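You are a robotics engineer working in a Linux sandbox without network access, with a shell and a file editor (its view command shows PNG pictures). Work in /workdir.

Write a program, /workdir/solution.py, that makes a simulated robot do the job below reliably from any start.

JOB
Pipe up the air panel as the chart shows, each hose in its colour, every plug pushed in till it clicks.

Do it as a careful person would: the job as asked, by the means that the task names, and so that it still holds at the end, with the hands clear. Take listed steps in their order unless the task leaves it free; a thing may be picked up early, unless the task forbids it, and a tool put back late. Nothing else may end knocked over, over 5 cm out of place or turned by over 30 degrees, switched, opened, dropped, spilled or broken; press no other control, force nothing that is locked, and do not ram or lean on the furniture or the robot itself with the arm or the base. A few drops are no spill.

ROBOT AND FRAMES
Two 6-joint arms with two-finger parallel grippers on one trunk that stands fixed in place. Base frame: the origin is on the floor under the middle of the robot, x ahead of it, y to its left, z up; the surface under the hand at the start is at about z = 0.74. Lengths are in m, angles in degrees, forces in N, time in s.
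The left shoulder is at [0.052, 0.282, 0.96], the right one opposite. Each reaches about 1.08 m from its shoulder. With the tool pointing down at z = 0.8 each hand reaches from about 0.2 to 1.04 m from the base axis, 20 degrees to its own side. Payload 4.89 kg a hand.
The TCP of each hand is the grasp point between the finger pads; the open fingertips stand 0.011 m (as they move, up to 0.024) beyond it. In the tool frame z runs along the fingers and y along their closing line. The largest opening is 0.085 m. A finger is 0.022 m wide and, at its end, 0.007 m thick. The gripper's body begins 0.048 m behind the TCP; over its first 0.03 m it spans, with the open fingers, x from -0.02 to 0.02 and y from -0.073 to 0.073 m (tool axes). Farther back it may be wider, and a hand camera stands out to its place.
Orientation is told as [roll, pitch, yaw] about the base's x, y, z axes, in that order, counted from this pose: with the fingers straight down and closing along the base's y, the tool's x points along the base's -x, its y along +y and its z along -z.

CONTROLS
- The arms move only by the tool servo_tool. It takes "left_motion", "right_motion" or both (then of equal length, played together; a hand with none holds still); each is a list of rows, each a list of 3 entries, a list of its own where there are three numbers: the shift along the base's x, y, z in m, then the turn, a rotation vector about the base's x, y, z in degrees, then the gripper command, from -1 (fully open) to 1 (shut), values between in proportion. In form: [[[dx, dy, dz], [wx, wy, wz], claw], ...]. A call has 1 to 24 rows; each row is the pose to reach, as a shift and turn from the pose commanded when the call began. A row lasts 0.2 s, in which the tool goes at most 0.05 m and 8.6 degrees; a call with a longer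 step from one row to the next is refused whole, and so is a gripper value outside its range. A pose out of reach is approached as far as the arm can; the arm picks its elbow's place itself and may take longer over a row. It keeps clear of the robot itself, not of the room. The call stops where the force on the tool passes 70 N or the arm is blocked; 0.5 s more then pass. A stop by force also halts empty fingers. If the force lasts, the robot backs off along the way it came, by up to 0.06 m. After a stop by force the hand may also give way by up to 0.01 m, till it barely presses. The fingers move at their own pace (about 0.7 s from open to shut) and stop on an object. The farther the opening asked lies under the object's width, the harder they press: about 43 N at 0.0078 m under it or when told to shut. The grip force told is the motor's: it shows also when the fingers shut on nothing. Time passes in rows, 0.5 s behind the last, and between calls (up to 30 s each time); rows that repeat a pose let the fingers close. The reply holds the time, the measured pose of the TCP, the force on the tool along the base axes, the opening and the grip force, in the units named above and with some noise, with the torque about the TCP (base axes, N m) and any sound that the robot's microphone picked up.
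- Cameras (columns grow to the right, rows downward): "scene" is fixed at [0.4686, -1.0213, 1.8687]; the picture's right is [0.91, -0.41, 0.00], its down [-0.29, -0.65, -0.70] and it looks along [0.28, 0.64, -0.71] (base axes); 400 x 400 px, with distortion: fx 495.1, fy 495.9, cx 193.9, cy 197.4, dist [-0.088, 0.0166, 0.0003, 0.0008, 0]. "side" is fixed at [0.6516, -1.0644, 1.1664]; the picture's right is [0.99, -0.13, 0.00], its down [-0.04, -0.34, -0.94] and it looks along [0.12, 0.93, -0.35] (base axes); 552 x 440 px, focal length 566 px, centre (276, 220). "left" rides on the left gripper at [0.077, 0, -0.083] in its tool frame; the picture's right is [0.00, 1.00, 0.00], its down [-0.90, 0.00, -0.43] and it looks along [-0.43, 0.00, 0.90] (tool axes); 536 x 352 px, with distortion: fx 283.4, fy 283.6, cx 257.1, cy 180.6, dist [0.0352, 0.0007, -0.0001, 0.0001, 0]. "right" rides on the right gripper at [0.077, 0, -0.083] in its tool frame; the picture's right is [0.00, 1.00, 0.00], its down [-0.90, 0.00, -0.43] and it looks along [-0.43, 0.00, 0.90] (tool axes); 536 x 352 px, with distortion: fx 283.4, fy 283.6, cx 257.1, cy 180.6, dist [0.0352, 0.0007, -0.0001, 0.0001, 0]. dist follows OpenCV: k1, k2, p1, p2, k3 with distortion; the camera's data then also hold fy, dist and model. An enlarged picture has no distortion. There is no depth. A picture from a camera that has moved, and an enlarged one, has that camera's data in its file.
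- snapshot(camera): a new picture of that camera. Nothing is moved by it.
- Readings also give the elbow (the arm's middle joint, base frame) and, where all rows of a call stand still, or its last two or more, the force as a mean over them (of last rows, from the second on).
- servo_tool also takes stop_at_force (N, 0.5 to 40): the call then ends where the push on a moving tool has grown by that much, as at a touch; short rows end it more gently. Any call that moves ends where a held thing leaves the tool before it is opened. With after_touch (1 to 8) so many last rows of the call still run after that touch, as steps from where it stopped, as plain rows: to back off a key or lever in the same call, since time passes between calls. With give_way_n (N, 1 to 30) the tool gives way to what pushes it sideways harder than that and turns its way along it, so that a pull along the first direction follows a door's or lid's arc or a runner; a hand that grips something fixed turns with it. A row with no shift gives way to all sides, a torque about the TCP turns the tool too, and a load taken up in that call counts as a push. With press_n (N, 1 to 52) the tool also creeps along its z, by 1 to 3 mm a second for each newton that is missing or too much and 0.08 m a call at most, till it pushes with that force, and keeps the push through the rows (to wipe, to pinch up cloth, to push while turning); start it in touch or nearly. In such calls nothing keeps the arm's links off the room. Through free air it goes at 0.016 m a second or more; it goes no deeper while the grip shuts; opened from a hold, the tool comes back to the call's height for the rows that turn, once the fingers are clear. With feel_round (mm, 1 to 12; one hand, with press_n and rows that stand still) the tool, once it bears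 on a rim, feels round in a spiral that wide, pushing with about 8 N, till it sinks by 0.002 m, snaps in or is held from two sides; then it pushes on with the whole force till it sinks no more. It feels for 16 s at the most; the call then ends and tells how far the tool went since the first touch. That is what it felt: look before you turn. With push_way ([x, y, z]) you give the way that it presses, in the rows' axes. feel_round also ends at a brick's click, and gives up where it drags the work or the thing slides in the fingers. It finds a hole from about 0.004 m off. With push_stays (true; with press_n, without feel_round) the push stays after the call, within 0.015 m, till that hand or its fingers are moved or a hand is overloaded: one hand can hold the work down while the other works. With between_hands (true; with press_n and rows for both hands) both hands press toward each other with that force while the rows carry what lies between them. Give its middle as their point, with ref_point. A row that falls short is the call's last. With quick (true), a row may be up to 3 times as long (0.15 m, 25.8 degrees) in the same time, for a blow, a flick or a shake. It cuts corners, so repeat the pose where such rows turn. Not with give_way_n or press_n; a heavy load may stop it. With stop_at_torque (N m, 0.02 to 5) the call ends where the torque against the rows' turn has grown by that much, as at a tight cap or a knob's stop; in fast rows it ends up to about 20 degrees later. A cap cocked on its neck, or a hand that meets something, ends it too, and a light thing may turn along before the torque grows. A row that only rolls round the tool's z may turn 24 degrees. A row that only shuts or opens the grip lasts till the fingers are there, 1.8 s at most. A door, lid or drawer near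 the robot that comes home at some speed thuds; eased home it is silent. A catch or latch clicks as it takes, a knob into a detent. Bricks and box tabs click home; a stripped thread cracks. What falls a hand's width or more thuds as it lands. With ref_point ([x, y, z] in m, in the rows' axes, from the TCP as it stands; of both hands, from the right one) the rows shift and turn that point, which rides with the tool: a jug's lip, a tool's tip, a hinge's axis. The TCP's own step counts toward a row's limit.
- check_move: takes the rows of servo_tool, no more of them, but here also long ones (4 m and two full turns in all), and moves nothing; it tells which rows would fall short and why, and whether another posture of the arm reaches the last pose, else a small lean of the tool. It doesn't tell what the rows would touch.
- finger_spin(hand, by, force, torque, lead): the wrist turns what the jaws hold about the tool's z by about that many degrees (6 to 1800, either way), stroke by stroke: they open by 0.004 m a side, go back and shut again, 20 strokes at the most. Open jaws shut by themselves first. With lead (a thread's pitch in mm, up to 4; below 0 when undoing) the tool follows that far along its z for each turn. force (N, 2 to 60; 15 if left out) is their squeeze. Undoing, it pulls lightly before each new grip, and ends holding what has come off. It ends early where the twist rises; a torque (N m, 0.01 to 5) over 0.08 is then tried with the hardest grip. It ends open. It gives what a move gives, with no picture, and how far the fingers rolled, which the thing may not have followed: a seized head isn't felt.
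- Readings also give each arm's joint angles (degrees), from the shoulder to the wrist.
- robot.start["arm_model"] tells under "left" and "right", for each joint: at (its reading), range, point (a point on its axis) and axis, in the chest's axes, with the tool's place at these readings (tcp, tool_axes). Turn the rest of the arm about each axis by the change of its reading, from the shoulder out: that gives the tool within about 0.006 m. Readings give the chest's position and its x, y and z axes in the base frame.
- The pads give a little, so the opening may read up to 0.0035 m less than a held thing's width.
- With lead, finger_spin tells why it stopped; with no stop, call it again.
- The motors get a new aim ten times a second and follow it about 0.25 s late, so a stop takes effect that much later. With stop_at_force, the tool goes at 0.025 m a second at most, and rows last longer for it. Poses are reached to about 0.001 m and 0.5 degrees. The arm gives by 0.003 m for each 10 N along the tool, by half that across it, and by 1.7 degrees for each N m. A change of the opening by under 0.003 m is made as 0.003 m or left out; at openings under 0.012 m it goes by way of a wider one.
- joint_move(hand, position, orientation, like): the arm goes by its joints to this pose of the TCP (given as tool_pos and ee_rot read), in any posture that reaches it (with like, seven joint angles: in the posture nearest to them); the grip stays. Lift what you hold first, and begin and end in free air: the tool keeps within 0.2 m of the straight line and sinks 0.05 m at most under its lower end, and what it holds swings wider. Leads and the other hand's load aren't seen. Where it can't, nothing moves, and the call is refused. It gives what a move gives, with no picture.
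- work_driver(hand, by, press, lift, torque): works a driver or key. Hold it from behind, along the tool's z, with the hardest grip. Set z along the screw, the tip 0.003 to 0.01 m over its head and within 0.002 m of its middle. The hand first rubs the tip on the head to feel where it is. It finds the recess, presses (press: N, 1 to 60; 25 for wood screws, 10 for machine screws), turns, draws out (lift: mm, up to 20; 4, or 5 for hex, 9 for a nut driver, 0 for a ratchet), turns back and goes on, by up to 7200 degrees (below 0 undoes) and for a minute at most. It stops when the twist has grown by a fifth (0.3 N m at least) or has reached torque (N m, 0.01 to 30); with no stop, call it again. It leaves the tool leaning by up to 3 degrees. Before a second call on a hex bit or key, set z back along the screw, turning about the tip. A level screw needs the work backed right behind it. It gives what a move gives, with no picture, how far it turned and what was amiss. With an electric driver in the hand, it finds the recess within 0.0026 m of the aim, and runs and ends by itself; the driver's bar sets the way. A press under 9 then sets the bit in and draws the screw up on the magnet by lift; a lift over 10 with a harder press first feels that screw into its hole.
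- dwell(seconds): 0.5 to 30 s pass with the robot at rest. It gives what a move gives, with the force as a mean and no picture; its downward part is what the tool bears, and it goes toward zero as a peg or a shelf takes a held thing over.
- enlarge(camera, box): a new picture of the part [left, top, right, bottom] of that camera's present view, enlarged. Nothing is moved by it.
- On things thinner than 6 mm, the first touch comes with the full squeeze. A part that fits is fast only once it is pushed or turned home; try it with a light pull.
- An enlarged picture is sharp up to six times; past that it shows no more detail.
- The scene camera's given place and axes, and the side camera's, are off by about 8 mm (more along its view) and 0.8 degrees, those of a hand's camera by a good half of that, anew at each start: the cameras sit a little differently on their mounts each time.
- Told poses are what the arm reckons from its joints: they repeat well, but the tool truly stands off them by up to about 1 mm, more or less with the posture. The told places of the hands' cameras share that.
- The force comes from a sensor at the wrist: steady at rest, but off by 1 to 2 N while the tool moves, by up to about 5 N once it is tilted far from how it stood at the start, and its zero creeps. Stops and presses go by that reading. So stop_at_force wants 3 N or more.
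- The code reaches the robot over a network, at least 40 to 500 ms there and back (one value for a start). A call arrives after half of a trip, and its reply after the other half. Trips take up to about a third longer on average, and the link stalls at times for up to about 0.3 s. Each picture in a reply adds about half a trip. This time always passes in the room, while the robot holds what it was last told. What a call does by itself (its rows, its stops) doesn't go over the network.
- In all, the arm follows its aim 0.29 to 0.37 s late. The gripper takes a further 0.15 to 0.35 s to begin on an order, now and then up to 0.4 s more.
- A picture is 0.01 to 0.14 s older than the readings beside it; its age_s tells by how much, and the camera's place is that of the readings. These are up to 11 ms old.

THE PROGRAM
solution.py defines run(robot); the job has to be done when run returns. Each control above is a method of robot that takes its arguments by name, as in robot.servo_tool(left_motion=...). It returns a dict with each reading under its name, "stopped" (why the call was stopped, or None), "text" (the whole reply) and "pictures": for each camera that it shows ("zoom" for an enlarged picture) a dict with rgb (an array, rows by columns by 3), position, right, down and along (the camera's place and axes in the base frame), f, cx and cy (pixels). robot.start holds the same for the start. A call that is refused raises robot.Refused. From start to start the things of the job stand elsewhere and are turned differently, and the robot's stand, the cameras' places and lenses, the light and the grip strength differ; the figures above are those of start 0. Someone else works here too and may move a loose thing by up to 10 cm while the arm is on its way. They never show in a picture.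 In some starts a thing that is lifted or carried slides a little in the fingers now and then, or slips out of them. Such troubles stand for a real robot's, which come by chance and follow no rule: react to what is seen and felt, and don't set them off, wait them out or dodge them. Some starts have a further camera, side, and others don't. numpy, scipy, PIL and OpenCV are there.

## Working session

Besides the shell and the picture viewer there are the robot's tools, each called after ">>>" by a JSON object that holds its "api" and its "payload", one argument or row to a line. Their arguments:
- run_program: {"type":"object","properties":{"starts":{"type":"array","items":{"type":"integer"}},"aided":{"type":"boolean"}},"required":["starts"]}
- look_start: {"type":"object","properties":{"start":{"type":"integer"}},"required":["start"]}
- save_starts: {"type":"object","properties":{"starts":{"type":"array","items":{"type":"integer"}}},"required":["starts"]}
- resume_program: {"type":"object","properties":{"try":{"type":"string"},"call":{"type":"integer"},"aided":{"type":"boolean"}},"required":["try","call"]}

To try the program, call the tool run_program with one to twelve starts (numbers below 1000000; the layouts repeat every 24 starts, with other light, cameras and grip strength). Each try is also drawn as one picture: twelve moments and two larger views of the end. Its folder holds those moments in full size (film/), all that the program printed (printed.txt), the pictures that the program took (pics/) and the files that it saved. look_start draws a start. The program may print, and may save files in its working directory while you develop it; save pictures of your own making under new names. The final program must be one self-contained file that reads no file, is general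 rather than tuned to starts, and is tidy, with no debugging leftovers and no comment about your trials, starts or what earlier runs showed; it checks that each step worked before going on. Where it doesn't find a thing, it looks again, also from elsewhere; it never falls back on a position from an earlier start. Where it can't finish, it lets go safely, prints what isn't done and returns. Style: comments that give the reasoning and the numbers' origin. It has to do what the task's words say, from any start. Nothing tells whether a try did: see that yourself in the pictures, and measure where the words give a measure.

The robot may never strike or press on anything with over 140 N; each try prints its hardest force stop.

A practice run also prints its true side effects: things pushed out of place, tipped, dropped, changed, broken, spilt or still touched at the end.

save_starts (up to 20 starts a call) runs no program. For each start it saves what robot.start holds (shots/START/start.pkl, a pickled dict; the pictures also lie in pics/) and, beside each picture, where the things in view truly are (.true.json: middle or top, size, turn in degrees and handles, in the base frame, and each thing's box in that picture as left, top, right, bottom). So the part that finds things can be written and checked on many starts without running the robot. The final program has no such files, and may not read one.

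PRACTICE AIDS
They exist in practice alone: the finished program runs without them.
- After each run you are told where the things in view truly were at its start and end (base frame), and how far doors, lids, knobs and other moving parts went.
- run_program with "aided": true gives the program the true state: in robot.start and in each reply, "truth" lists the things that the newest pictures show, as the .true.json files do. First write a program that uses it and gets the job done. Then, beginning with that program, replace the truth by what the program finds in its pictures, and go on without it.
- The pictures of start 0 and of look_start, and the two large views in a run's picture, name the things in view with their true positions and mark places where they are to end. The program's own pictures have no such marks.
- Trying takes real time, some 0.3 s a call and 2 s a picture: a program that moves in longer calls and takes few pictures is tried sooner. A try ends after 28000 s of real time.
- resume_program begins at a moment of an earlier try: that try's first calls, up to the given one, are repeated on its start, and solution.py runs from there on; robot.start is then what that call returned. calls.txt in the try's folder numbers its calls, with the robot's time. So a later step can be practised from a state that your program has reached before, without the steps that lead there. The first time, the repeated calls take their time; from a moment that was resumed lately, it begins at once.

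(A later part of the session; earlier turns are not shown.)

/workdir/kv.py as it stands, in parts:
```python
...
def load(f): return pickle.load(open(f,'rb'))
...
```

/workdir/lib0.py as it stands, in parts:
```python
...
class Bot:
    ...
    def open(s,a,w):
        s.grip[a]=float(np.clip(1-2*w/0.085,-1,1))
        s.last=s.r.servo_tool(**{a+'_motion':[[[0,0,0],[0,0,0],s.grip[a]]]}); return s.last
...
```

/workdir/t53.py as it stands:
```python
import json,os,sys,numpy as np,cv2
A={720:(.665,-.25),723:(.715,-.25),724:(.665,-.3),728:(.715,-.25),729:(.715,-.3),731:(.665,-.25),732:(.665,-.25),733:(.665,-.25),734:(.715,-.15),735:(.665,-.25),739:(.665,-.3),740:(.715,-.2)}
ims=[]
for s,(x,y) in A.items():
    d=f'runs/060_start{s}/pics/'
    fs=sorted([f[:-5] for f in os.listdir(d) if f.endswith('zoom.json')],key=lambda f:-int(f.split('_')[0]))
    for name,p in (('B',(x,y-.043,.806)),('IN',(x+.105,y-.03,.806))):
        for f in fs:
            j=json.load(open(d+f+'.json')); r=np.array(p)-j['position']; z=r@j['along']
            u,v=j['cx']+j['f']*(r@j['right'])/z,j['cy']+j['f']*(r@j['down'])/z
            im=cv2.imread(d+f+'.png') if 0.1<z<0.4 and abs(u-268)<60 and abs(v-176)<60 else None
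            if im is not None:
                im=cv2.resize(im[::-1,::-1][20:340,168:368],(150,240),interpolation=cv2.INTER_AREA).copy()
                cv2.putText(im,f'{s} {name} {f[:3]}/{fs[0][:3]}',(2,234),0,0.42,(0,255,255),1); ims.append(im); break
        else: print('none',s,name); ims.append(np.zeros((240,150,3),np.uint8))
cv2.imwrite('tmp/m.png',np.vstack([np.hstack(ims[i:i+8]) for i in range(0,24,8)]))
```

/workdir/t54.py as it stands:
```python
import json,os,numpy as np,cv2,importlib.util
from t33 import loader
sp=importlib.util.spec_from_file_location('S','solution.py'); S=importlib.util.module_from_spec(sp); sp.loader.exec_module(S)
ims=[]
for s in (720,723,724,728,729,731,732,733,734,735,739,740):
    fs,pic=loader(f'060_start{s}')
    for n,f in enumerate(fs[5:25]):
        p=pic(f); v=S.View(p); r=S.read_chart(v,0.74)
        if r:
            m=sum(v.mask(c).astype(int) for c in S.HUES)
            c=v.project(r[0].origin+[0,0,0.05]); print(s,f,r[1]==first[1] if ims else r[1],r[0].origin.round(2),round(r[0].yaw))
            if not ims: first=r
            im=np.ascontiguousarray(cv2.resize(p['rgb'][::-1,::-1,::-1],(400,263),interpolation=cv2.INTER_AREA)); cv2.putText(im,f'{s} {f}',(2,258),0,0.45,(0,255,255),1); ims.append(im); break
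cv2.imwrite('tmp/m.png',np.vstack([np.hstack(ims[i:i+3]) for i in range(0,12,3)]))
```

>>> {"api": "run_program", "payload": {
  "starts": [721,722,725,726,727,730,736,737,738,741,742,743]
}}

```text
start 721: the program ran to its end; ended at 780 s after 355 calls; force stops 0; side effects: none; picture: runs/061_start721/film.png
truly, at the start (base frame, m): blue air hose middle [0.899, 0.158, 0.743]; blue plug middle [0.908, -0.009, 0.746], turned -169.0 degrees; blue plug middle [0.891, 0.326, 0.746], turned -168.0 degrees; green air hose middle [0.956, 0.168, 0.743]; green plug middle [0.958, 0.0, 0.746], turned -172.0 degrees; green plug middle [0.955, 0.336, 0.746], turned -173.0 degrees; orange air hose middle [0.978, 0.114, 0.743]; orange plug middle [0.982, -0.054, 0.746], turned -169.0 degrees; orange plug middle [0.975, 0.281, 0.746], turned -170.0 degrees; blue air hose middle [0.921, -0.319, 0.744]; blue plug middle [0.879, -0.156, 0.747], turned -79.0 degrees; blue plug middle [0.948, -0.484, 0.746], turned -173.0 degrees; green air hose middle [0.969, -0.25, 0.743]; green plug middle [0.941, -0.085, 0.746], turned -170.0 degrees; green plug middle [0.995, -0.416, 0.746], turned -170.0 degrees; orange air hose middle [0.885, -0.334, 0.743]
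truly, at the end (base frame, m): blue air hose middle [0.728, -0.02, 0.826]; blue plug middle [0.715, -0.027, 0.8], turned 151.0 degrees; blue plug middle [0.715, 0.057, 0.8], turned 13.0 degrees; green air hose middle [0.78, 0.059, 0.886]; green plug middle [0.82, 0.035, 0.8], turned 35.0 degrees; green plug middle [0.715, 0.1, 0.8], turned 4.0 degrees; orange air hose middle [0.788, 0.149, 0.885]; orange plug middle [0.82, 0.17, 0.8], turned 33.0 degrees; orange plug middle [0.715, 0.143, 0.8], turned 24.0 degrees; blue air hose middle [0.73, -0.147, 0.861]; blue plug middle [0.715, -0.073, 0.8], turned 40.0 degrees; blue plug middle [0.715, -0.157, 0.8], turned -180.0 degrees; green air hose middle [0.785, -0.144, 0.872]; green plug middle [0.82, -0.135, 0.8], turned 148.0 degrees; green plug middle [0.715, -0.2, 0.8], turned -178.0 degrees; orange air hose middle [0.788, -0.21, 0.872]
All plugs clicked and were seen to be home.

start 722: the program ran to its end; ended at 764 s after 348 calls; force stops 0; side effects: none; picture: runs/061_start722/film.png
truly, at the start (base frame, m): blue air hose middle [0.89, 0.107, 0.743]; blue plug middle [0.906, -0.061, 0.746], turned -166.0 degrees; blue plug middle [0.874, 0.274, 0.746], turned -166.0 degrees; green air hose middle [0.852, 0.192, 0.743]; green plug middle [0.88, 0.026, 0.746], turned -163.0 degrees; green plug middle [0.824, 0.357, 0.746], turned -164.0 degrees; orange air hose middle [0.943, 0.161, 0.743]; orange plug middle [0.922, -0.006, 0.746], turned -178.0 degrees; orange plug middle [0.964, 0.328, 0.746], turned -178.0 degrees; blue air hose middle [0.878, -0.356, 0.743]; blue plug middle [0.889, -0.188, 0.746], turned -175.0 degrees; blue plug middle [0.866, -0.523, 0.746], turned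 -175.0 degrees; green air hose middle [0.93, -0.336, 0.743]; green plug middle [0.931, -0.168, 0.746], turned -169.0 degrees; green plug middle [0.929, -0.504, 0.746], turned -170.0 degrees; orange air hose middle [0.846, -0.237, 0.743]
truly, at the end (base frame, m): blue air hose middle [0.683, 0.047, 0.852]; blue plug middle [0.665, -0.027, 0.8], turned 151.0 degrees; blue plug middle [0.665, 0.057, 0.8], turned 0.0 degrees; green air hose middle [0.729, 0.054, 0.885]; green plug middle [0.77, 0.035, 0.8], turned 38.0 degrees; green plug middle [0.665, 0.1, 0.8], turned 0.0 degrees; orange air hose middle [0.737, 0.138, 0.882]; orange plug middle [0.665, 0.143, 0.8], turned -179.0 degrees; orange plug middle [0.77, 0.17, 0.8], turned -150.0 degrees; blue air hose middle [0.681, -0.148, 0.858]; blue plug middle [0.665, -0.073, 0.8], turned 40.0 degrees; blue plug middle [0.665, -0.157, 0.8], turned -180.0 degrees; green air hose middle [0.735, -0.148, 0.872]; green plug middle [0.77, -0.135, 0.8], turned 150.0 degrees; green plug middle [0.665, -0.2, 0.8], turned -180.0 degrees; orange air hose middle [0.733, -0.212, 0.879]
All plugs clicked and were seen to be home.

start 725: the program ran to its end; ended at 856 s after 354 calls; force stops 0; side effects: none; picture: runs/061_start725/film.png
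truly, at the start (base frame, m): blue air hose middle [0.892, 0.187, 0.743]; blue plug middle [0.895, 0.019, 0.746], turned -171.0 degrees; blue plug middle [0.889, 0.355, 0.746], turned -170.0 degrees; green air hose middle [0.926, 0.294, 0.743]; green plug middle [0.943, 0.127, 0.746], turned -167.0 degrees; green plug middle [0.909, 0.461, 0.746], turned -168.0 degrees; orange air hose middle [0.979, 0.242, 0.743]; orange plug middle [0.966, 0.074, 0.746], turned -175.0 degrees; orange plug middle [0.991, 0.409, 0.746], turned -175.0 degrees; blue air hose middle [1.001, -0.167, 0.745]; blue plug middle [0.982, -0.001, 0.746], turned -174.0 degrees; blue plug middle [1.039, -0.33, 0.746], turned 12.0 degrees; green air hose middle [1.006, -0.256, 0.745]; green plug middle [0.953, -0.1, 0.747], turned -60.0 degrees; green plug middle [1.031, -0.421, 0.746], turned -168.0 degrees; orange air hose middle [0.901, -0.295, 0.743]
truly, at the end (base frame, m): blue air hose middle [0.728, 0.028, 0.825]; blue plug middle [0.715, 0.023, 0.8], turned 150.0 degrees; blue plug middle [0.715, 0.107, 0.8], turned 0.0 degrees; green air hose middle [0.776, 0.1, 0.884]; green plug middle [0.82, 0.085, 0.8], turned 45.0 degrees; green plug middle [0.715, 0.15, 0.8], turned 0.0 degrees; orange air hose middle [0.787, 0.201, 0.886]; orange plug middle [0.82, 0.22, 0.8], turned 29.0 degrees; orange plug middle [0.715, 0.193, 0.8], turned 1.0 degrees; blue air hose middle [0.75, -0.073, 0.869]; blue plug middle [0.715, -0.107, 0.8], turned -56.0 degrees; blue plug middle [0.715, -0.023, 0.8], turned -79.0 degrees; green air hose middle [0.781, -0.109, 0.883]; green plug middle [0.82, -0.085, 0.8], turned -30.0 degrees; green plug middle [0.715, -0.15, 0.8], turned 2.0 degrees; orange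 air hose middle [0.784, -0.172, 0.885]
All plugs clicked and were seen to be home.

start 726: the program ran to its end; ended at 908 s after 406 calls; force stops 0; side effects: none; picture: runs/061_start726/film.png
truly, at the start (base frame, m): blue air hose middle [0.902, 0.108, 0.743]; blue plug middle [0.912, -0.06, 0.746], turned -168.0 degrees; blue plug middle [0.892, 0.276, 0.746], turned -168.0 degrees; green air hose middle [0.937, 0.098, 0.743]; green plug middle [0.944, -0.07, 0.746], turned -170.0 degrees; green plug middle [0.929, 0.266, 0.746], turned -171.0 degrees; orange air hose middle [0.958, 0.213, 0.743]; orange plug middle [0.983, 0.047, 0.746], turned -162.0 degrees; orange plug middle [0.933, 0.379, 0.746], turned -162.0 degrees; blue air hose middle [0.934, -0.393, 0.743]; blue plug middle [0.93, -0.226, 0.746], turned -170.0 degrees; blue plug middle [0.938, -0.561, 0.746], turned -169.0 degrees; green air hose middle [1.03, -0.301, 0.743]; green plug middle [1.007, -0.134, 0.746], turned -175.0 degrees; green plug middle [1.054, -0.467, 0.746], turned -176.0 degrees; orange air hose middle [0.892, -0.312, 0.743]
truly, at the end (base frame, m): blue air hose middle [0.73, -0.002, 0.851]; blue plug middle [0.715, -0.077, 0.8], turned 150.0 degrees; blue plug middle [0.715, 0.007, 0.8], turned -1.0 degrees; green air hose middle [0.78, 0.006, 0.885]; green plug middle [0.82, -0.015, 0.8], turned 34.0 degrees; green plug middle [0.715, 0.05, 0.8], turned 3.0 degrees; orange air hose middle [0.788, 0.097, 0.885]; orange plug middle [0.82, 0.12, 0.8], turned 31.0 degrees; orange plug middle [0.715, 0.093, 0.8], turned 0.0 degrees; blue air hose middle [0.731, -0.198, 0.86]; blue plug middle [0.715, -0.123, 0.8], turned 21.0 degrees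; blue plug middle [0.715, -0.207, 0.8], turned -180.0 degrees; green air hose middle [0.785, -0.199, 0.873]; green plug middle [0.82, -0.185, 0.8], turned 150.0 degrees; green plug middle [0.715, -0.25, 0.8], turned 176.0 degrees; orange air hose middle [0.785, -0.278, 0.886]
green hose A-OUT: the left arm was stopped: stopped in row 1 (left hand): the held thing left the tool; the commanded pose is now the measured one
All plugs clicked and were seen to be home.

start 727: the program ran to its end; ended at 830 s after 373 calls; force stops 0; side effects: none; picture: runs/061_start727/film.png
truly, at the start (base frame, m): blue air hose middle [0.975, 0.181, 0.743]; blue plug middle [0.952, 0.018, 0.746], turned -168.0 degrees; blue plug middle [1.042, 0.334, 0.746], turned 156.0 degrees; green air hose middle [0.969, 0.264, 0.744]; green plug middle [1.007, 0.101, 0.746], turned -150.0 degrees; green plug middle [0.933, 0.427, 0.746], turned -167.0 degrees; orange air hose middle [1.048, 0.197, 0.743]; orange plug middle [1.013, 0.033, 0.746], turned 165.0 degrees; orange plug middle [1.083, 0.361, 0.746], turned 165.0 degrees; blue air hose middle [0.92, -0.302, 0.743]; blue plug middle [0.927, -0.134, 0.746], turned -174.0 degrees; blue plug middle [0.912, -0.47, 0.746], turned -174.0 degrees; green air hose middle [1.033, -0.187, 0.743]; green plug middle [1.002, -0.022, 0.746], turned -157.0 degrees; green plug middle [1.064, -0.352, 0.746], turned -159.0 degrees; orange air hose middle [0.906, -0.218, 0.743]
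truly, at the end (base frame, m): blue air hose middle [0.746, 0.089, 0.859]; blue plug middle [0.715, 0.107, 0.8], turned -179.0 degrees; blue plug middle [0.715, 0.023, 0.8], turned -28.0 degrees; green air hose middle [0.779, 0.096, 0.879]; green plug middle [0.82, 0.085, 0.8], turned 31.0 degrees; green plug middle [0.715, 0.15, 0.8], turned -1.0 degrees; orange air hose middle [0.79, 0.19, 0.881]; orange plug middle [0.82, 0.22, 0.8], turned 30.0 degrees; orange plug middle [0.715, 0.193, 0.8], turned 0.0 degrees; blue air hose middle [0.735, -0.098, 0.853]; blue plug middle [0.715, -0.023, 0.8], turned 34.0 degrees; blue plug middle [0.715, -0.107, 0.8], turned 180.0 degrees; green air hose middle [0.779, -0.1, 0.884]; green plug middle [0.715, -0.15, 0.8], turned 2.0 degrees; green plug middle [0.82, -0.085, 0.8], turned -27.0 degrees; orange air hose middle [0.784, -0.169, 0.884]
The orange hose is hard to get at; raking it in
All plugs clicked and were seen to be home.

start 730: the program ran to its end; ended at 877 s after 436 calls; force stops 0; side effects: none; picture: runs/061_start730/film.png
truly, at the start (base frame, m): blue air hose middle [0.872, 0.184, 0.743]; blue plug middle [0.881, 0.016, 0.746], turned -169.0 degrees; blue plug middle [0.863, 0.351, 0.746], turned -168.0 degrees; green air hose middle [0.888, 0.252, 0.743]; green plug middle [0.893, 0.084, 0.746], turned -171.0 degrees; green plug middle [0.883, 0.42, 0.746], turned -172.0 degrees; orange air hose middle [0.969, 0.174, 0.743]; orange plug middle [0.94, 0.008, 0.746], turned 180.0 degrees; orange plug middle [0.999, 0.339, 0.746], turned 179.0 degrees; blue air hose middle [0.896, -0.207, 0.743]; blue plug middle [0.892, -0.039, 0.746], turned -170.0 degrees; blue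 plug middle [0.901, -0.375, 0.746], turned -169.0 degrees; green air hose middle [0.922, -0.274, 0.743]; green plug middle [0.919, -0.106, 0.746], turned -167.0 degrees; green plug middle [0.925, -0.442, 0.746], turned -169.0 degrees; orange air hose middle [0.834, -0.23, 0.743]
truly, at the end (base frame, m): blue air hose middle [0.682, 0.095, 0.848]; blue plug middle [0.665, 0.107, 0.8], turned 180.0 degrees; blue plug middle [0.665, 0.023, 0.8], turned -61.0 degrees; green air hose middle [0.725, 0.094, 0.879]; green plug middle [0.77, 0.085, 0.8], turned 30.0 degrees; green plug middle [0.665, 0.15, 0.8], turned -1.0 degrees; orange air hose middle [0.739, 0.192, 0.882]; orange plug middle [0.77, 0.22, 0.8], turned 60.0 degrees; orange plug middle [0.665, 0.193, 0.8], turned 1.0 degrees; blue air hose middle [0.678, -0.099, 0.864]; blue plug middle [0.665, -0.023, 0.8], turned 41.0 degrees; blue plug middle [0.665, -0.107, 0.8], turned 150.0 degrees; green air hose middle [0.731, -0.093, 0.873]; green plug middle [0.77, -0.085, 0.8], turned 122.0 degrees; green plug middle [0.665, -0.15, 0.8], turned -179.0 degrees; orange air hose middle [0.733, -0.172, 0.885]
blue hose P-AIR: the left arm was stopped: stopped in row 5 (left hand): the held thing left the tool; the commanded pose is now the measured one
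green hose A-OUT: the left arm was stopped: stopped in row 5 (left hand): the held thing left the tool; the commanded pose is now the measured one
green hose A-OUT: the left arm was stopped: stopped in row 5 (left hand): the held thing left the tool; the commanded pose is now the measured one
orange hose B-IN: the left arm was stopped: stopped in row 5 (left hand): the held thing left the tool; the commanded pose is now the measured one
orange hose B-IN: the plug does not show between the fingers
All plugs clicked and were seen to be home.

start 736: the program ran to its end; ended at 749 s after 364 calls; force stops 0; side effects: none; picture: runs/061_start736/film.png
truly, at the start (base frame, m): blue air hose middle [0.835, 0.15, 0.743]; blue plug middle [0.848, -0.018, 0.746], turned -167.0 degrees; blue plug middle [0.822, 0.317, 0.746], turned -167.0 degrees; green air hose middle [0.95, 0.052, 0.743]; green plug middle [0.937, -0.116, 0.746], turned 174.0 degrees; green plug middle [0.957, 0.22, 0.746], turned 173.0 degrees; orange air hose middle [0.929, 0.178, 0.744]; orange plug middle [0.997, 0.025, 0.747], turned -63.0 degrees; orange plug middle [0.886, 0.34, 0.746], turned -168.0 degrees; blue air hose middle [0.867, -0.388, 0.743]; blue plug middle [0.872, -0.22, 0.746], turned -173.0 degrees; blue plug middle [0.863, -0.556, 0.746], turned -172.0 degrees; green air hose middle [0.921, -0.394, 0.744]; green plug middle [0.972, -0.235, 0.746], turned -110.0 degrees; green plug middle [0.914, -0.556, 0.746], turned -168.0 degrees; orange air hose middle [0.934, -0.296, 0.743]
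truly, at the end (base frame, m): blue air hose middle [0.695, -0.015, 0.858]; blue plug middle [0.665, -0.077, 0.8], turned 151.0 degrees; blue plug middle [0.665, 0.007, 0.8], turned -1.0 degrees; green air hose middle [0.736, 0.013, 0.864]; green plug middle [0.665, 0.05, 0.8], turned -177.0 degrees; green plug middle [0.77, -0.015, 0.8], turned -149.0 degrees; orange air hose middle [0.738, 0.093, 0.883]; orange plug middle [0.77, 0.12, 0.8], turned 31.0 degrees; orange plug middle [0.665, 0.093, 0.8], turned 0.0 degrees; blue air hose middle [0.688, -0.194, 0.857]; blue plug middle [0.665, -0.123, 0.8], turned 40.0 degrees; blue plug middle [0.665, -0.207, 0.8], turned -168.0 degrees; green air hose middle [0.717, -0.178, 0.86]; green plug middle [0.77, -0.185, 0.8], turned 150.0 degrees; green plug middle [0.665, -0.25, 0.801], turned -151.0 degrees; orange air hose middle [0.736, -0.275, 0.885]
All plugs clicked and were seen to be home.

start 737: the program ran to its end; ended at 884 s after 355 calls; force stops 0; side effects: none; picture: runs/061_start737/film.png
truly, at the start (base frame, m): blue air hose middle [0.927, 0.063, 0.743]; blue plug middle [0.935, -0.104, 0.746], turned -169.0 degrees; blue plug middle [0.919, 0.231, 0.746], turned -169.0 degrees; green air hose middle [0.897, 0.152, 0.743]; green plug middle [0.886, -0.015, 0.746], turned -176.0 degrees; green plug middle [0.908, 0.32, 0.746], turned -177.0 degrees; orange air hose middle [0.953, 0.177, 0.743]; orange plug middle [0.945, 0.009, 0.746], turned -173.0 degrees; orange plug middle [0.961, 0.345, 0.746], turned -174.0 degrees; blue air hose middle [0.942, -0.256, 0.743]; blue plug middle [0.877, -0.101, 0.746], turned -148.0 degrees; blue plug middle [1.008, -0.41,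 0.746], turned -149.0 degrees; green air hose middle [0.889, -0.429, 0.743]; green plug middle [0.926, -0.265, 0.746], turned 172.0 degrees; green plug middle [0.849, -0.592, 0.746], turned 169.0 degrees; orange air hose middle [0.93, -0.338, 0.744]
truly, at the end (base frame, m): blue air hose middle [0.684, -0.004, 0.854]; blue plug middle [0.665, 0.007, 0.8], turned -180.0 degrees; blue plug middle [0.665, -0.077, 0.8], turned -30.0 degrees; green air hose middle [0.72, -0.018, 0.858]; green plug middle [0.77, -0.015, 0.8], turned 31.0 degrees; green plug middle [0.665, 0.05, 0.8], turned -1.0 degrees; orange air hose middle [0.737, 0.101, 0.886]; orange plug middle [0.77, 0.12, 0.8], turned 31.0 degrees; orange plug middle [0.665, 0.093, 0.8], turned 0.0 degrees; blue air hose middle [0.682, -0.198, 0.848]; blue plug middle [0.665, -0.123, 0.8], turned 28.0 degrees; blue plug middle [0.665, -0.207, 0.8], turned -179.0 degrees; green air hose middle [0.729, -0.202, 0.884]; green plug middle [0.77, -0.185, 0.8], turned 151.0 degrees; green plug middle [0.665, -0.25, 0.8], turned -180.0 degrees; orange air hose middle [0.734, -0.269, 0.883]
All plugs clicked and were seen to be home.

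start 738: the program ran to its end; ended at 924 s after 401 calls; force stops 0; side effects: none; picture: runs/061_start738/film.png
truly, at the start (base frame, m): blue air hose middle [0.887, 0.05, 0.743]; blue plug middle [0.906, -0.117, 0.746], turned -161.0 degrees; blue plug middle [0.863, 0.216, 0.746], turned -154.0 degrees; green air hose middle [0.978, -0.031, 0.743]; green plug middle [1.028, -0.191, 0.746], turned -155.0 degrees; green plug middle [0.927, 0.129, 0.746], turned -156.0 degrees; orange air hose middle [0.997, 0.083, 0.743]; orange plug middle [1.025, -0.083, 0.746], turned -161.0 degrees; orange plug middle [0.969, 0.248, 0.746], turned -161.0 degrees; blue air hose middle [0.889, -0.447, 0.743]; blue plug middle [0.947, -0.292, 0.746], turned -179.0 degrees; blue plug middle [0.822, -0.6, 0.746], turned 170.0 degrees; green air hose middle [0.908, -0.388, 0.745]; green plug middle [0.951, -0.225, 0.746], turned 166.0 degrees; green plug middle [0.874, -0.552, 0.746], turned -12.0 degrees; orange air hose middle [0.991, -0.313, 0.743]
truly, at the end (base frame, m): blue air hose middle [0.729, -0.122, 0.833]; blue plug middle [0.715, -0.127, 0.8], turned 152.0 degrees; blue plug middle [0.715, -0.043, 0.8], turned 2.0 degrees; green air hose middle [0.779, -0.048, 0.884]; green plug middle [0.82, -0.065, 0.8], turned 31.0 degrees; green plug middle [0.715, 0.0, 0.8], turned 0.0 degrees; orange air hose middle [0.785, 0.054, 0.887]; orange plug middle [0.82, 0.07, 0.8], turned 1.0 degrees; orange plug middle [0.715, 0.043, 0.8], turned 1.0 degrees; blue air hose middle [0.726, -0.176, 0.83]; blue plug middle [0.715, -0.173, 0.8], turned 10.0 degrees; blue plug middle [0.715, -0.257, 0.8], turned -179.0 degrees; green air hose middle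 [0.779, -0.255, 0.886]; green plug middle [0.82, -0.235, 0.8], turned 30.0 degrees; green plug middle [0.715, -0.3, 0.8], turned -59.0 degrees; orange air hose middle [0.784, -0.324, 0.885]
All plugs clicked and were seen to be home.

start 741: the program ran to its end; ended at 760 s after 369 calls; force stops 0; side effects: none; picture: runs/061_start741/film.png
truly, at the start (base frame, m): blue air hose middle [0.911, 0.129, 0.744]; blue plug middle [0.962, -0.03, 0.746], turned -135.0 degrees; blue plug middle [0.89, 0.295, 0.746], turned 174.0 degrees; green air hose middle [0.918, 0.064, 0.743]; green plug middle [0.903, -0.103, 0.746], turned 179.0 degrees; green plug middle [0.933, 0.231, 0.746], turned -178.0 degrees; orange air hose middle [1.029, 0.083, 0.743]; orange plug middle [0.999, -0.083, 0.746], turned 179.0 degrees; orange plug middle [1.059, 0.248, 0.746], turned 179.0 degrees; blue air hose middle [0.935, -0.324, 0.744]; blue plug middle [0.908, -0.159, 0.746], turned -162.0 degrees; blue plug middle [0.962, -0.49, 0.747], turned -80.0 degrees; green air hose middle [0.929, -0.471, 0.743]; green plug middle [0.976, -0.31, 0.746], turned -173.0 degrees; green plug middle [0.882, -0.633, 0.746], turned -179.0 degrees; orange air hose middle [0.883, -0.443, 0.743]
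truly, at the end (base frame, m): blue air hose middle [0.732, -0.056, 0.862]; blue plug middle [0.715, -0.127, 0.8], turned 131.0 degrees; blue plug middle [0.715, -0.043, 0.8], turned -2.0 degrees; green air hose middle [0.782, -0.041, 0.875]; green plug middle [0.82, -0.065, 0.8], turned 30.0 degrees; green plug middle [0.715, 0.0, 0.8], turned 3.0 degrees; orange air hose middle [0.791, 0.043, 0.88]; orange plug middle [0.82, 0.07, 0.8], turned 40.0 degrees; orange plug middle [0.715, 0.043, 0.8], turned 9.0 degrees; blue air hose middle [0.733, -0.247, 0.86]; blue plug middle [0.715, -0.173, 0.8], turned 39.0 degrees; blue plug middle [0.715, -0.257, 0.8], turned -180.0 degrees; green air hose middle [0.776, -0.235, 0.867]; green plug middle [0.82, -0.235, 0.8], turned 159.0 degrees; green plug middle [0.715, -0.3, 0.8], turned -168.0 degrees; orange air hose middle [0.784, -0.318, 0.882]
The orange hose is hard to get at; raking it in
All plugs clicked and were seen to be home.

start 742: the program ran to its end; ended at 964 s after 382 calls; force stops 0; side effects: none; picture: runs/061_start742/film.png
truly, at the start (base frame, m): blue air hose middle [0.905, 0.213, 0.743]; blue plug middle [0.911, 0.045, 0.746], turned -174.0 degrees; blue plug middle [0.899, 0.381, 0.746], turned -172.0 degrees; green air hose middle [0.932, 0.149, 0.743]; green plug middle [0.911, -0.018, 0.746], turned 175.0 degrees; green plug middle [0.954, 0.316, 0.746], turned 176.0 degrees; orange air hose middle [1.021, 0.195, 0.743]; orange plug middle [1.025, 0.027, 0.746], turned -169.0 degrees; orange plug middle [1.016, 0.363, 0.746], turned -169.0 degrees; blue air hose middle [0.894, -0.341, 0.743]; blue plug middle [0.926, -0.177, 0.746], turned 178.0 degrees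; blue plug middle [0.862, -0.506, 0.746], turned 178.0 degrees; green air hose middle [1.0, -0.178, 0.743]; green plug middle [0.989, -0.01, 0.746], turned -162.0 degrees; green plug middle [1.011, -0.345, 0.746], turned -160.0 degrees; orange air hose middle [1.023, -0.25, 0.743]
truly, at the end (base frame, m): blue air hose middle [0.751, 0.031, 0.861]; blue plug middle [0.715, -0.027, 0.8], turned 150.0 degrees; blue plug middle [0.715, 0.057, 0.8], turned -8.0 degrees; green air hose middle [0.776, 0.045, 0.88]; green plug middle [0.82, 0.035, 0.8], turned 30.0 degrees; green plug middle [0.715, 0.1, 0.8], turned 0.0 degrees; orange air hose middle [0.787, 0.14, 0.883]; orange plug middle [0.82, 0.17, 0.8], turned 29.0 degrees; orange plug middle [0.715, 0.143, 0.8], turned 1.0 degrees; blue air hose middle [0.734, -0.151, 0.851]; blue plug middle [0.715, -0.073, 0.8], turned 9.0 degrees; blue plug middle [0.715, -0.157, 0.8], turned 179.0 degrees; green air hose middle [0.778, -0.148, 0.881]; green plug middle [0.82, -0.135, 0.8], turned 151.0 degrees; green plug middle [0.715, -0.2, 0.8], turned 149.0 degrees; orange air hose middle [0.785, -0.218, 0.882]
All plugs clicked and were seen to be home.

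start 743: the program ran to its end; ended at 760 s after 368 calls; force stops 0; side effects: none; picture: runs/061_start743/film.png
truly, at the start (base frame, m): blue air hose middle [0.956, 0.122, 0.743]; blue plug middle [0.988, -0.043, 0.746], turned -167.0 degrees; blue plug middle [0.932, 0.288, 0.75], turned 17.0 degrees; green air hose middle [0.919, 0.212, 0.743]; green plug middle [0.93, 0.045, 0.746], turned -170.0 degrees; green plug middle [0.91, 0.38, 0.747], turned -125.0 degrees; orange air hose middle [0.938, 0.281, 0.743]; orange plug middle [0.995, 0.123, 0.746], turned -155.0 degrees; orange plug middle [0.881, 0.439, 0.746], turned -158.0 degrees; blue air hose middle [0.96, -0.29, 0.743]; blue plug middle [0.95, -0.126, 0.746], turned -157.0 degrees; blue plug middle [0.943, -0.457, 0.746], turned 135.0 degrees; green air hose middle [0.96, -0.352, 0.745]; green plug middle [0.884, -0.206, 0.747], turned -51.0 degrees; green plug middle [0.989, -0.515, 0.746], turned -170.0 degrees; orange air hose middle [0.93, -0.233, 0.743]
truly, at the end (base frame, m): blue air hose middle [0.737, 0.043, 0.857]; blue plug middle [0.715, 0.057, 0.8], turned -179.0 degrees; blue plug middle [0.715, -0.027, 0.8], turned -57.0 degrees; green air hose middle [0.773, 0.034, 0.858]; green plug middle [0.715, 0.1, 0.8], turned -180.0 degrees; green plug middle [0.82, 0.035, 0.8], turned -135.0 degrees; orange air hose middle [0.788, 0.138, 0.881]; orange plug middle [0.82, 0.17, 0.8], turned 30.0 degrees; orange plug middle [0.715, 0.143, 0.8], turned -6.0 degrees; blue air hose middle [0.737, -0.147, 0.86]; blue plug middle [0.715, -0.073, 0.8], turned 21.0 degrees; blue plug middle [0.715, -0.157, 0.8], turned -179.0 degrees; green air hose middle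 [0.771, -0.13, 0.862]; green plug middle [0.82, -0.135, 0.8], turned 119.0 degrees; green plug middle [0.715, -0.2, 0.8], turned -167.0 degrees; orange air hose middle [0.785, -0.218, 0.882]
blue hose P-AIR: the left arm was stopped: stopped in row 5 (left hand): the held thing left the tool; the commanded pose is now the measured one
All plugs clicked and were seen to be home.
```

```bash
cd /workdir && sed -e 's/^A=.*/A={721:(.715,-.2),722:(.665,-.2),725:(.715,-.15),726:(.715,-.25),727:(.715,-.15),730:(.665,-.15),736:(.665,-.25),737:(.665,-.25),738:(.715,-.3),741:(.715,-.3),742:(.715,-.2),743:(.715,-.2)}/' -e 's/060_start/061_start/' -e 's#tmp/m.png#tmp/m1.png#' t53.py > t57.py && python3 t57.py; sed -e 's/for s in (720.*/for s in (721,722,725,726,727,730,736,737,738,741,742,743):/' -e 's/060_start/061_start/' -e 's#tmp/m.png#tmp/m2.png#' t54.py > t58.py && python3 t58.py; ls runs/061_start736 runs/061_start736/film; cmp solution.py final_061.py && echo same
```

```text
721 016_right [('blue', (-1, 'AIR'), (-1, 'P')), ('blue', (1, 'P'), (1, 'AIR')), ('green', (-1, 'OUT'), (-1, 'A')), ('green', (1, 'A'), (1, 'OUT')), ('orange', (-1, 'IN'), (-1, 'B')), ('orange', (1, 'IN'), (1, 'B'))] [ 1.08 -0.18  0.74] 18
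722 016_right False [ 0.98 -0.06  0.74] -6
725 016_right True [1.1  0.04 0.74] 12
726 016_right False [ 1.09 -0.16  0.74] -13
727 016_right False [ 1.12 -0.06  0.74] 0
730 016_right True [ 1.03 -0.02  0.74] 11
736 016_right False [ 1.02 -0.01  0.74] -5
737 017_right False [1.03 0.01 0.74] -1
738 018_right False [ 1.12 -0.12  0.74] -14
741 016_right True [ 1.06 -0.2   0.74] 3
742 016_right True [ 1.08 -0.03  0.74] 5
743 016_right True [1.12 0.01 0.74] 15
runs/061_start736:
calls.txt
film
film.png
pics
printed.txt
solution.py

runs/061_start736/film:
00_0s.png
01_27s.png
02_53s.png
03_102s.png
04_131s.png
05_168s.png
06_223s.png
07_278s.png
08_346s.png
09_484s.png
10_605s.png
11_749s.png
same
```

```bash
cd /workdir && sed -i 's/r\[1\]==first\[1\] if ims else r\[1\]/N(r[1])==N(first[1]) if ims else N(r[1])/; s/^ims=\[\]/ims=[]; N=lambda w: sorted((c,*sorted(p)) for c,*p in w)/' t58.py && python3 t58.py
```

```text
721 016_right [('blue', (-1, 'AIR'), (-1, 'P')), ('blue', (1, 'AIR'), (1, 'P')), ('green', (-1, 'A'), (-1, 'OUT')), ('green', (1, 'A'), (1, 'OUT')), ('orange', (-1, 'B'), (-1, 'IN')), ('orange', (1, 'B'), (1, 'IN'))] [ 1.08 -0.18  0.74] 18
722 016_right True [ 0.98 -0.06  0.74] -6
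725 016_right True [1.1  0.04 0.74] 12
726 016_right True [ 1.09 -0.16  0.74] -13
727 016_right True [ 1.12 -0.06  0.74] 0
730 016_right True [ 1.03 -0.02  0.74] 11
736 016_right True [ 1.02 -0.01  0.74] -5
737 017_right True [1.03 0.01 0.74] -1
738 018_right True [ 1.12 -0.12  0.74] -14
741 016_right True [ 1.06 -0.2   0.74] 3
742 016_right True [ 1.08 -0.03  0.74] 5
743 016_right True [1.12 0.01 0.74] 15
```

View /workdir/tmp/m1.png

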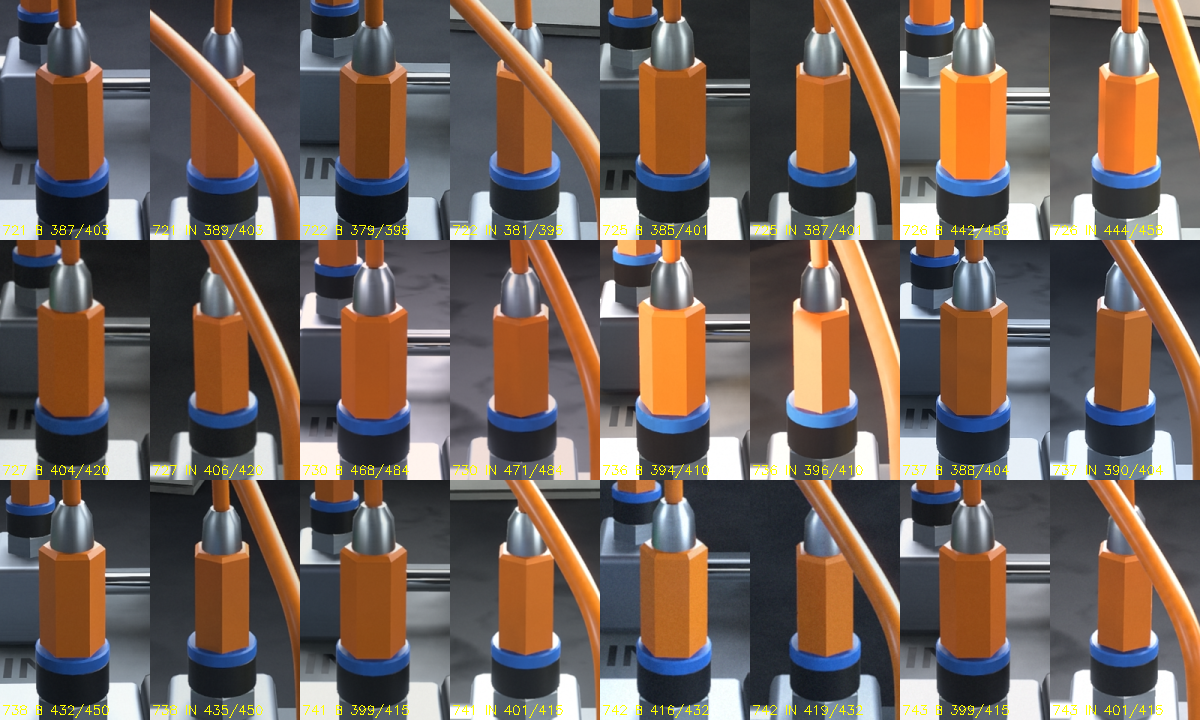

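View /workdir/runs/061_start730/film.png

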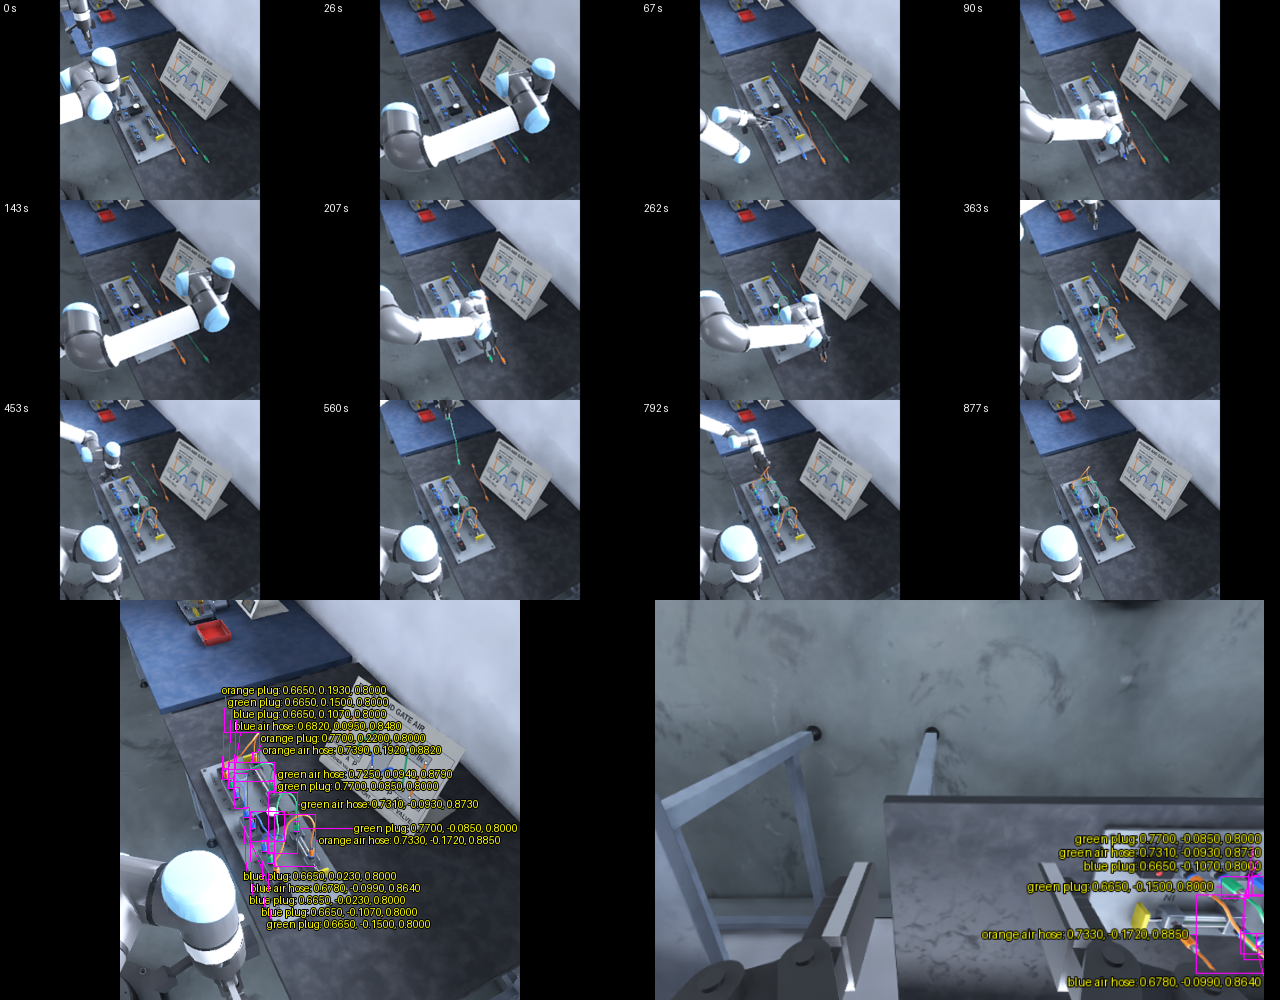

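```bash
cd /workdir && cat > t59.py <<'EOF'
import json,os,numpy as np,cv2
ims=[]
for s,p in ((736,(.665,-.25,.806)),(737,(.665,-.25,.806))):
    d=f'runs/061_start{s}/pics/'; n=0
    for f in sorted([f[:-5] for f in os.listdir(d) if f.endswith('zoom.json')],key=lambda f:-int(f.split('_')[0])):
        j=json.load(open(d+f+'.json')); r=np.array(p)-j['position']; z=r@j['along']
        u,v=j['cx']+j['f']*(r@j['right'])/z,j['cy']+j['f']*(r@j['down'])/z
        if 0.1<z<0.4 and abs(u-268)<60 and abs(v-176)<60:
            im=cv2.imread(d+f+'.png')[::-1,::-1][:,118:418].copy(); cv2.putText(im,f'{s} {f}',(2,345),0,0.5,(0,255,255),1); ims.append(im); n+=1
            if n==2: break
cv2.imwrite('tmp/m3.png',np.hstack(ims))
EOF
python3 t59.py; for s in 721 722 725 726 727 730 736 737 738 741 742 743; do echo -n "$s: "; wc -l < runs/061_start$s/printed.txt; done; cat runs/061_start730/printed.txt; head -c 600 runs/061_start736/calls.txt
```

```text
721: 1
722: 1
725: 1
726: 2
727: 2
730: 6
736: 1
737: 1
738: 1
741: 2
742: 1
743: 2
blue hose P-AIR: the left arm was stopped: stopped in row 5 (left hand): the held thing left the tool; the commanded pose is now the measured one
green hose A-OUT: the left arm was stopped: stopped in row 5 (left hand): the held thing left the tool; the commanded pose is now the measured one
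green hose A-OUT: the left arm was stopped: stopped in row 5 (left hand): the held thing left the tool; the commanded pose is now the measured one
orange hose B-IN: the left arm was stopped: stopped in row 5 (left hand): the held thing left the tool; the commanded pose is now the measured one
orange hose B-IN: the plug does not show between the fingers
All plugs clicked and were seen to be home.
1 2.4 s servo_tool
2 4.9 s servo_tool
3 5.0 s snapshot
4 8.5 s servo_tool
5 8.7 s enlarge
6 14.9 s servo_tool
7 15.1 s enlarge
8 18.3 s servo_tool
9 18.5 s enlarge
10 20.0 s servo_tool
11 20.1 s enlarge
12 24.1 s servo_tool
13 24.2 s snapshot
14 27.3 s servo_tool
15 27.5 s enlarge
16 31.8 s servo_tool
17 31.9 s enlarge
18 33.4 s servo_tool
19 33.6 s enlarge
20 35.7 s servo_tool
21 36.7 s servo_tool
22 38.2 s servo_tool
23 39.6 s servo_tool
24 40.6 s servo_tool
25 40.8 s enlarge
26 45.6 s servo_tool
27 49.4 s servo_tool
28 53.0 s servo_tool
29 55.1 s dwell
30 60.2 s servo_tool
31 61.2 s servo_t
```

View /workdir/tmp/m2.png

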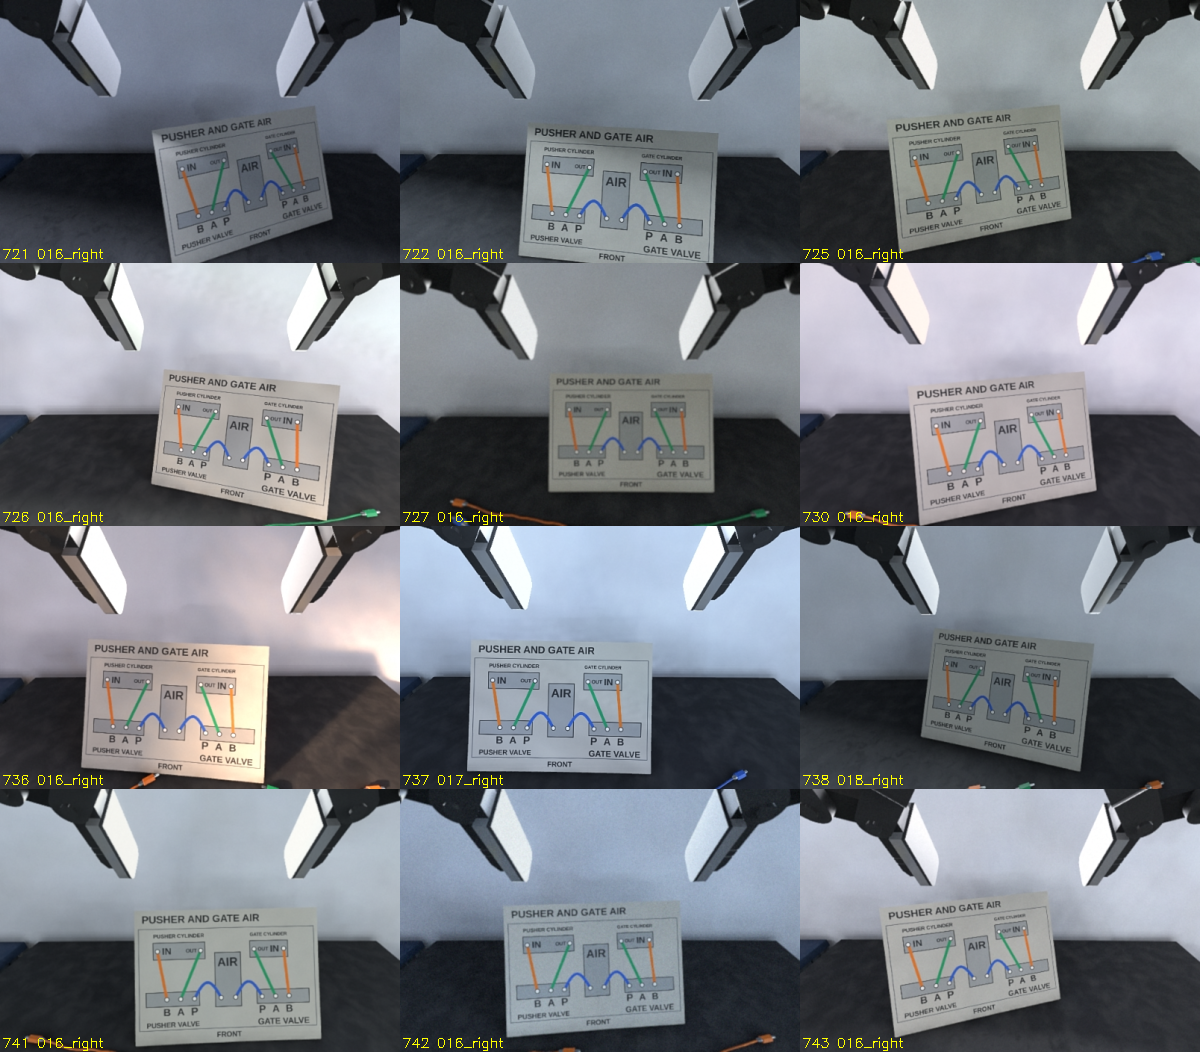

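View /workdir/tmp/m3.png

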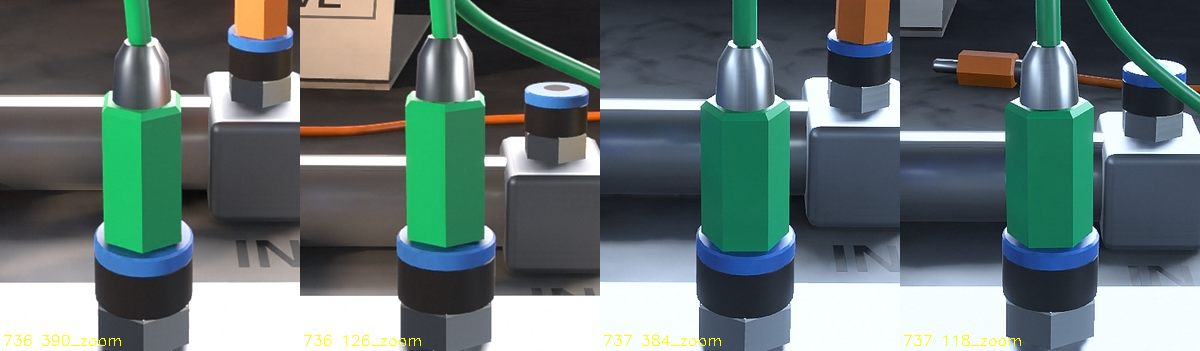

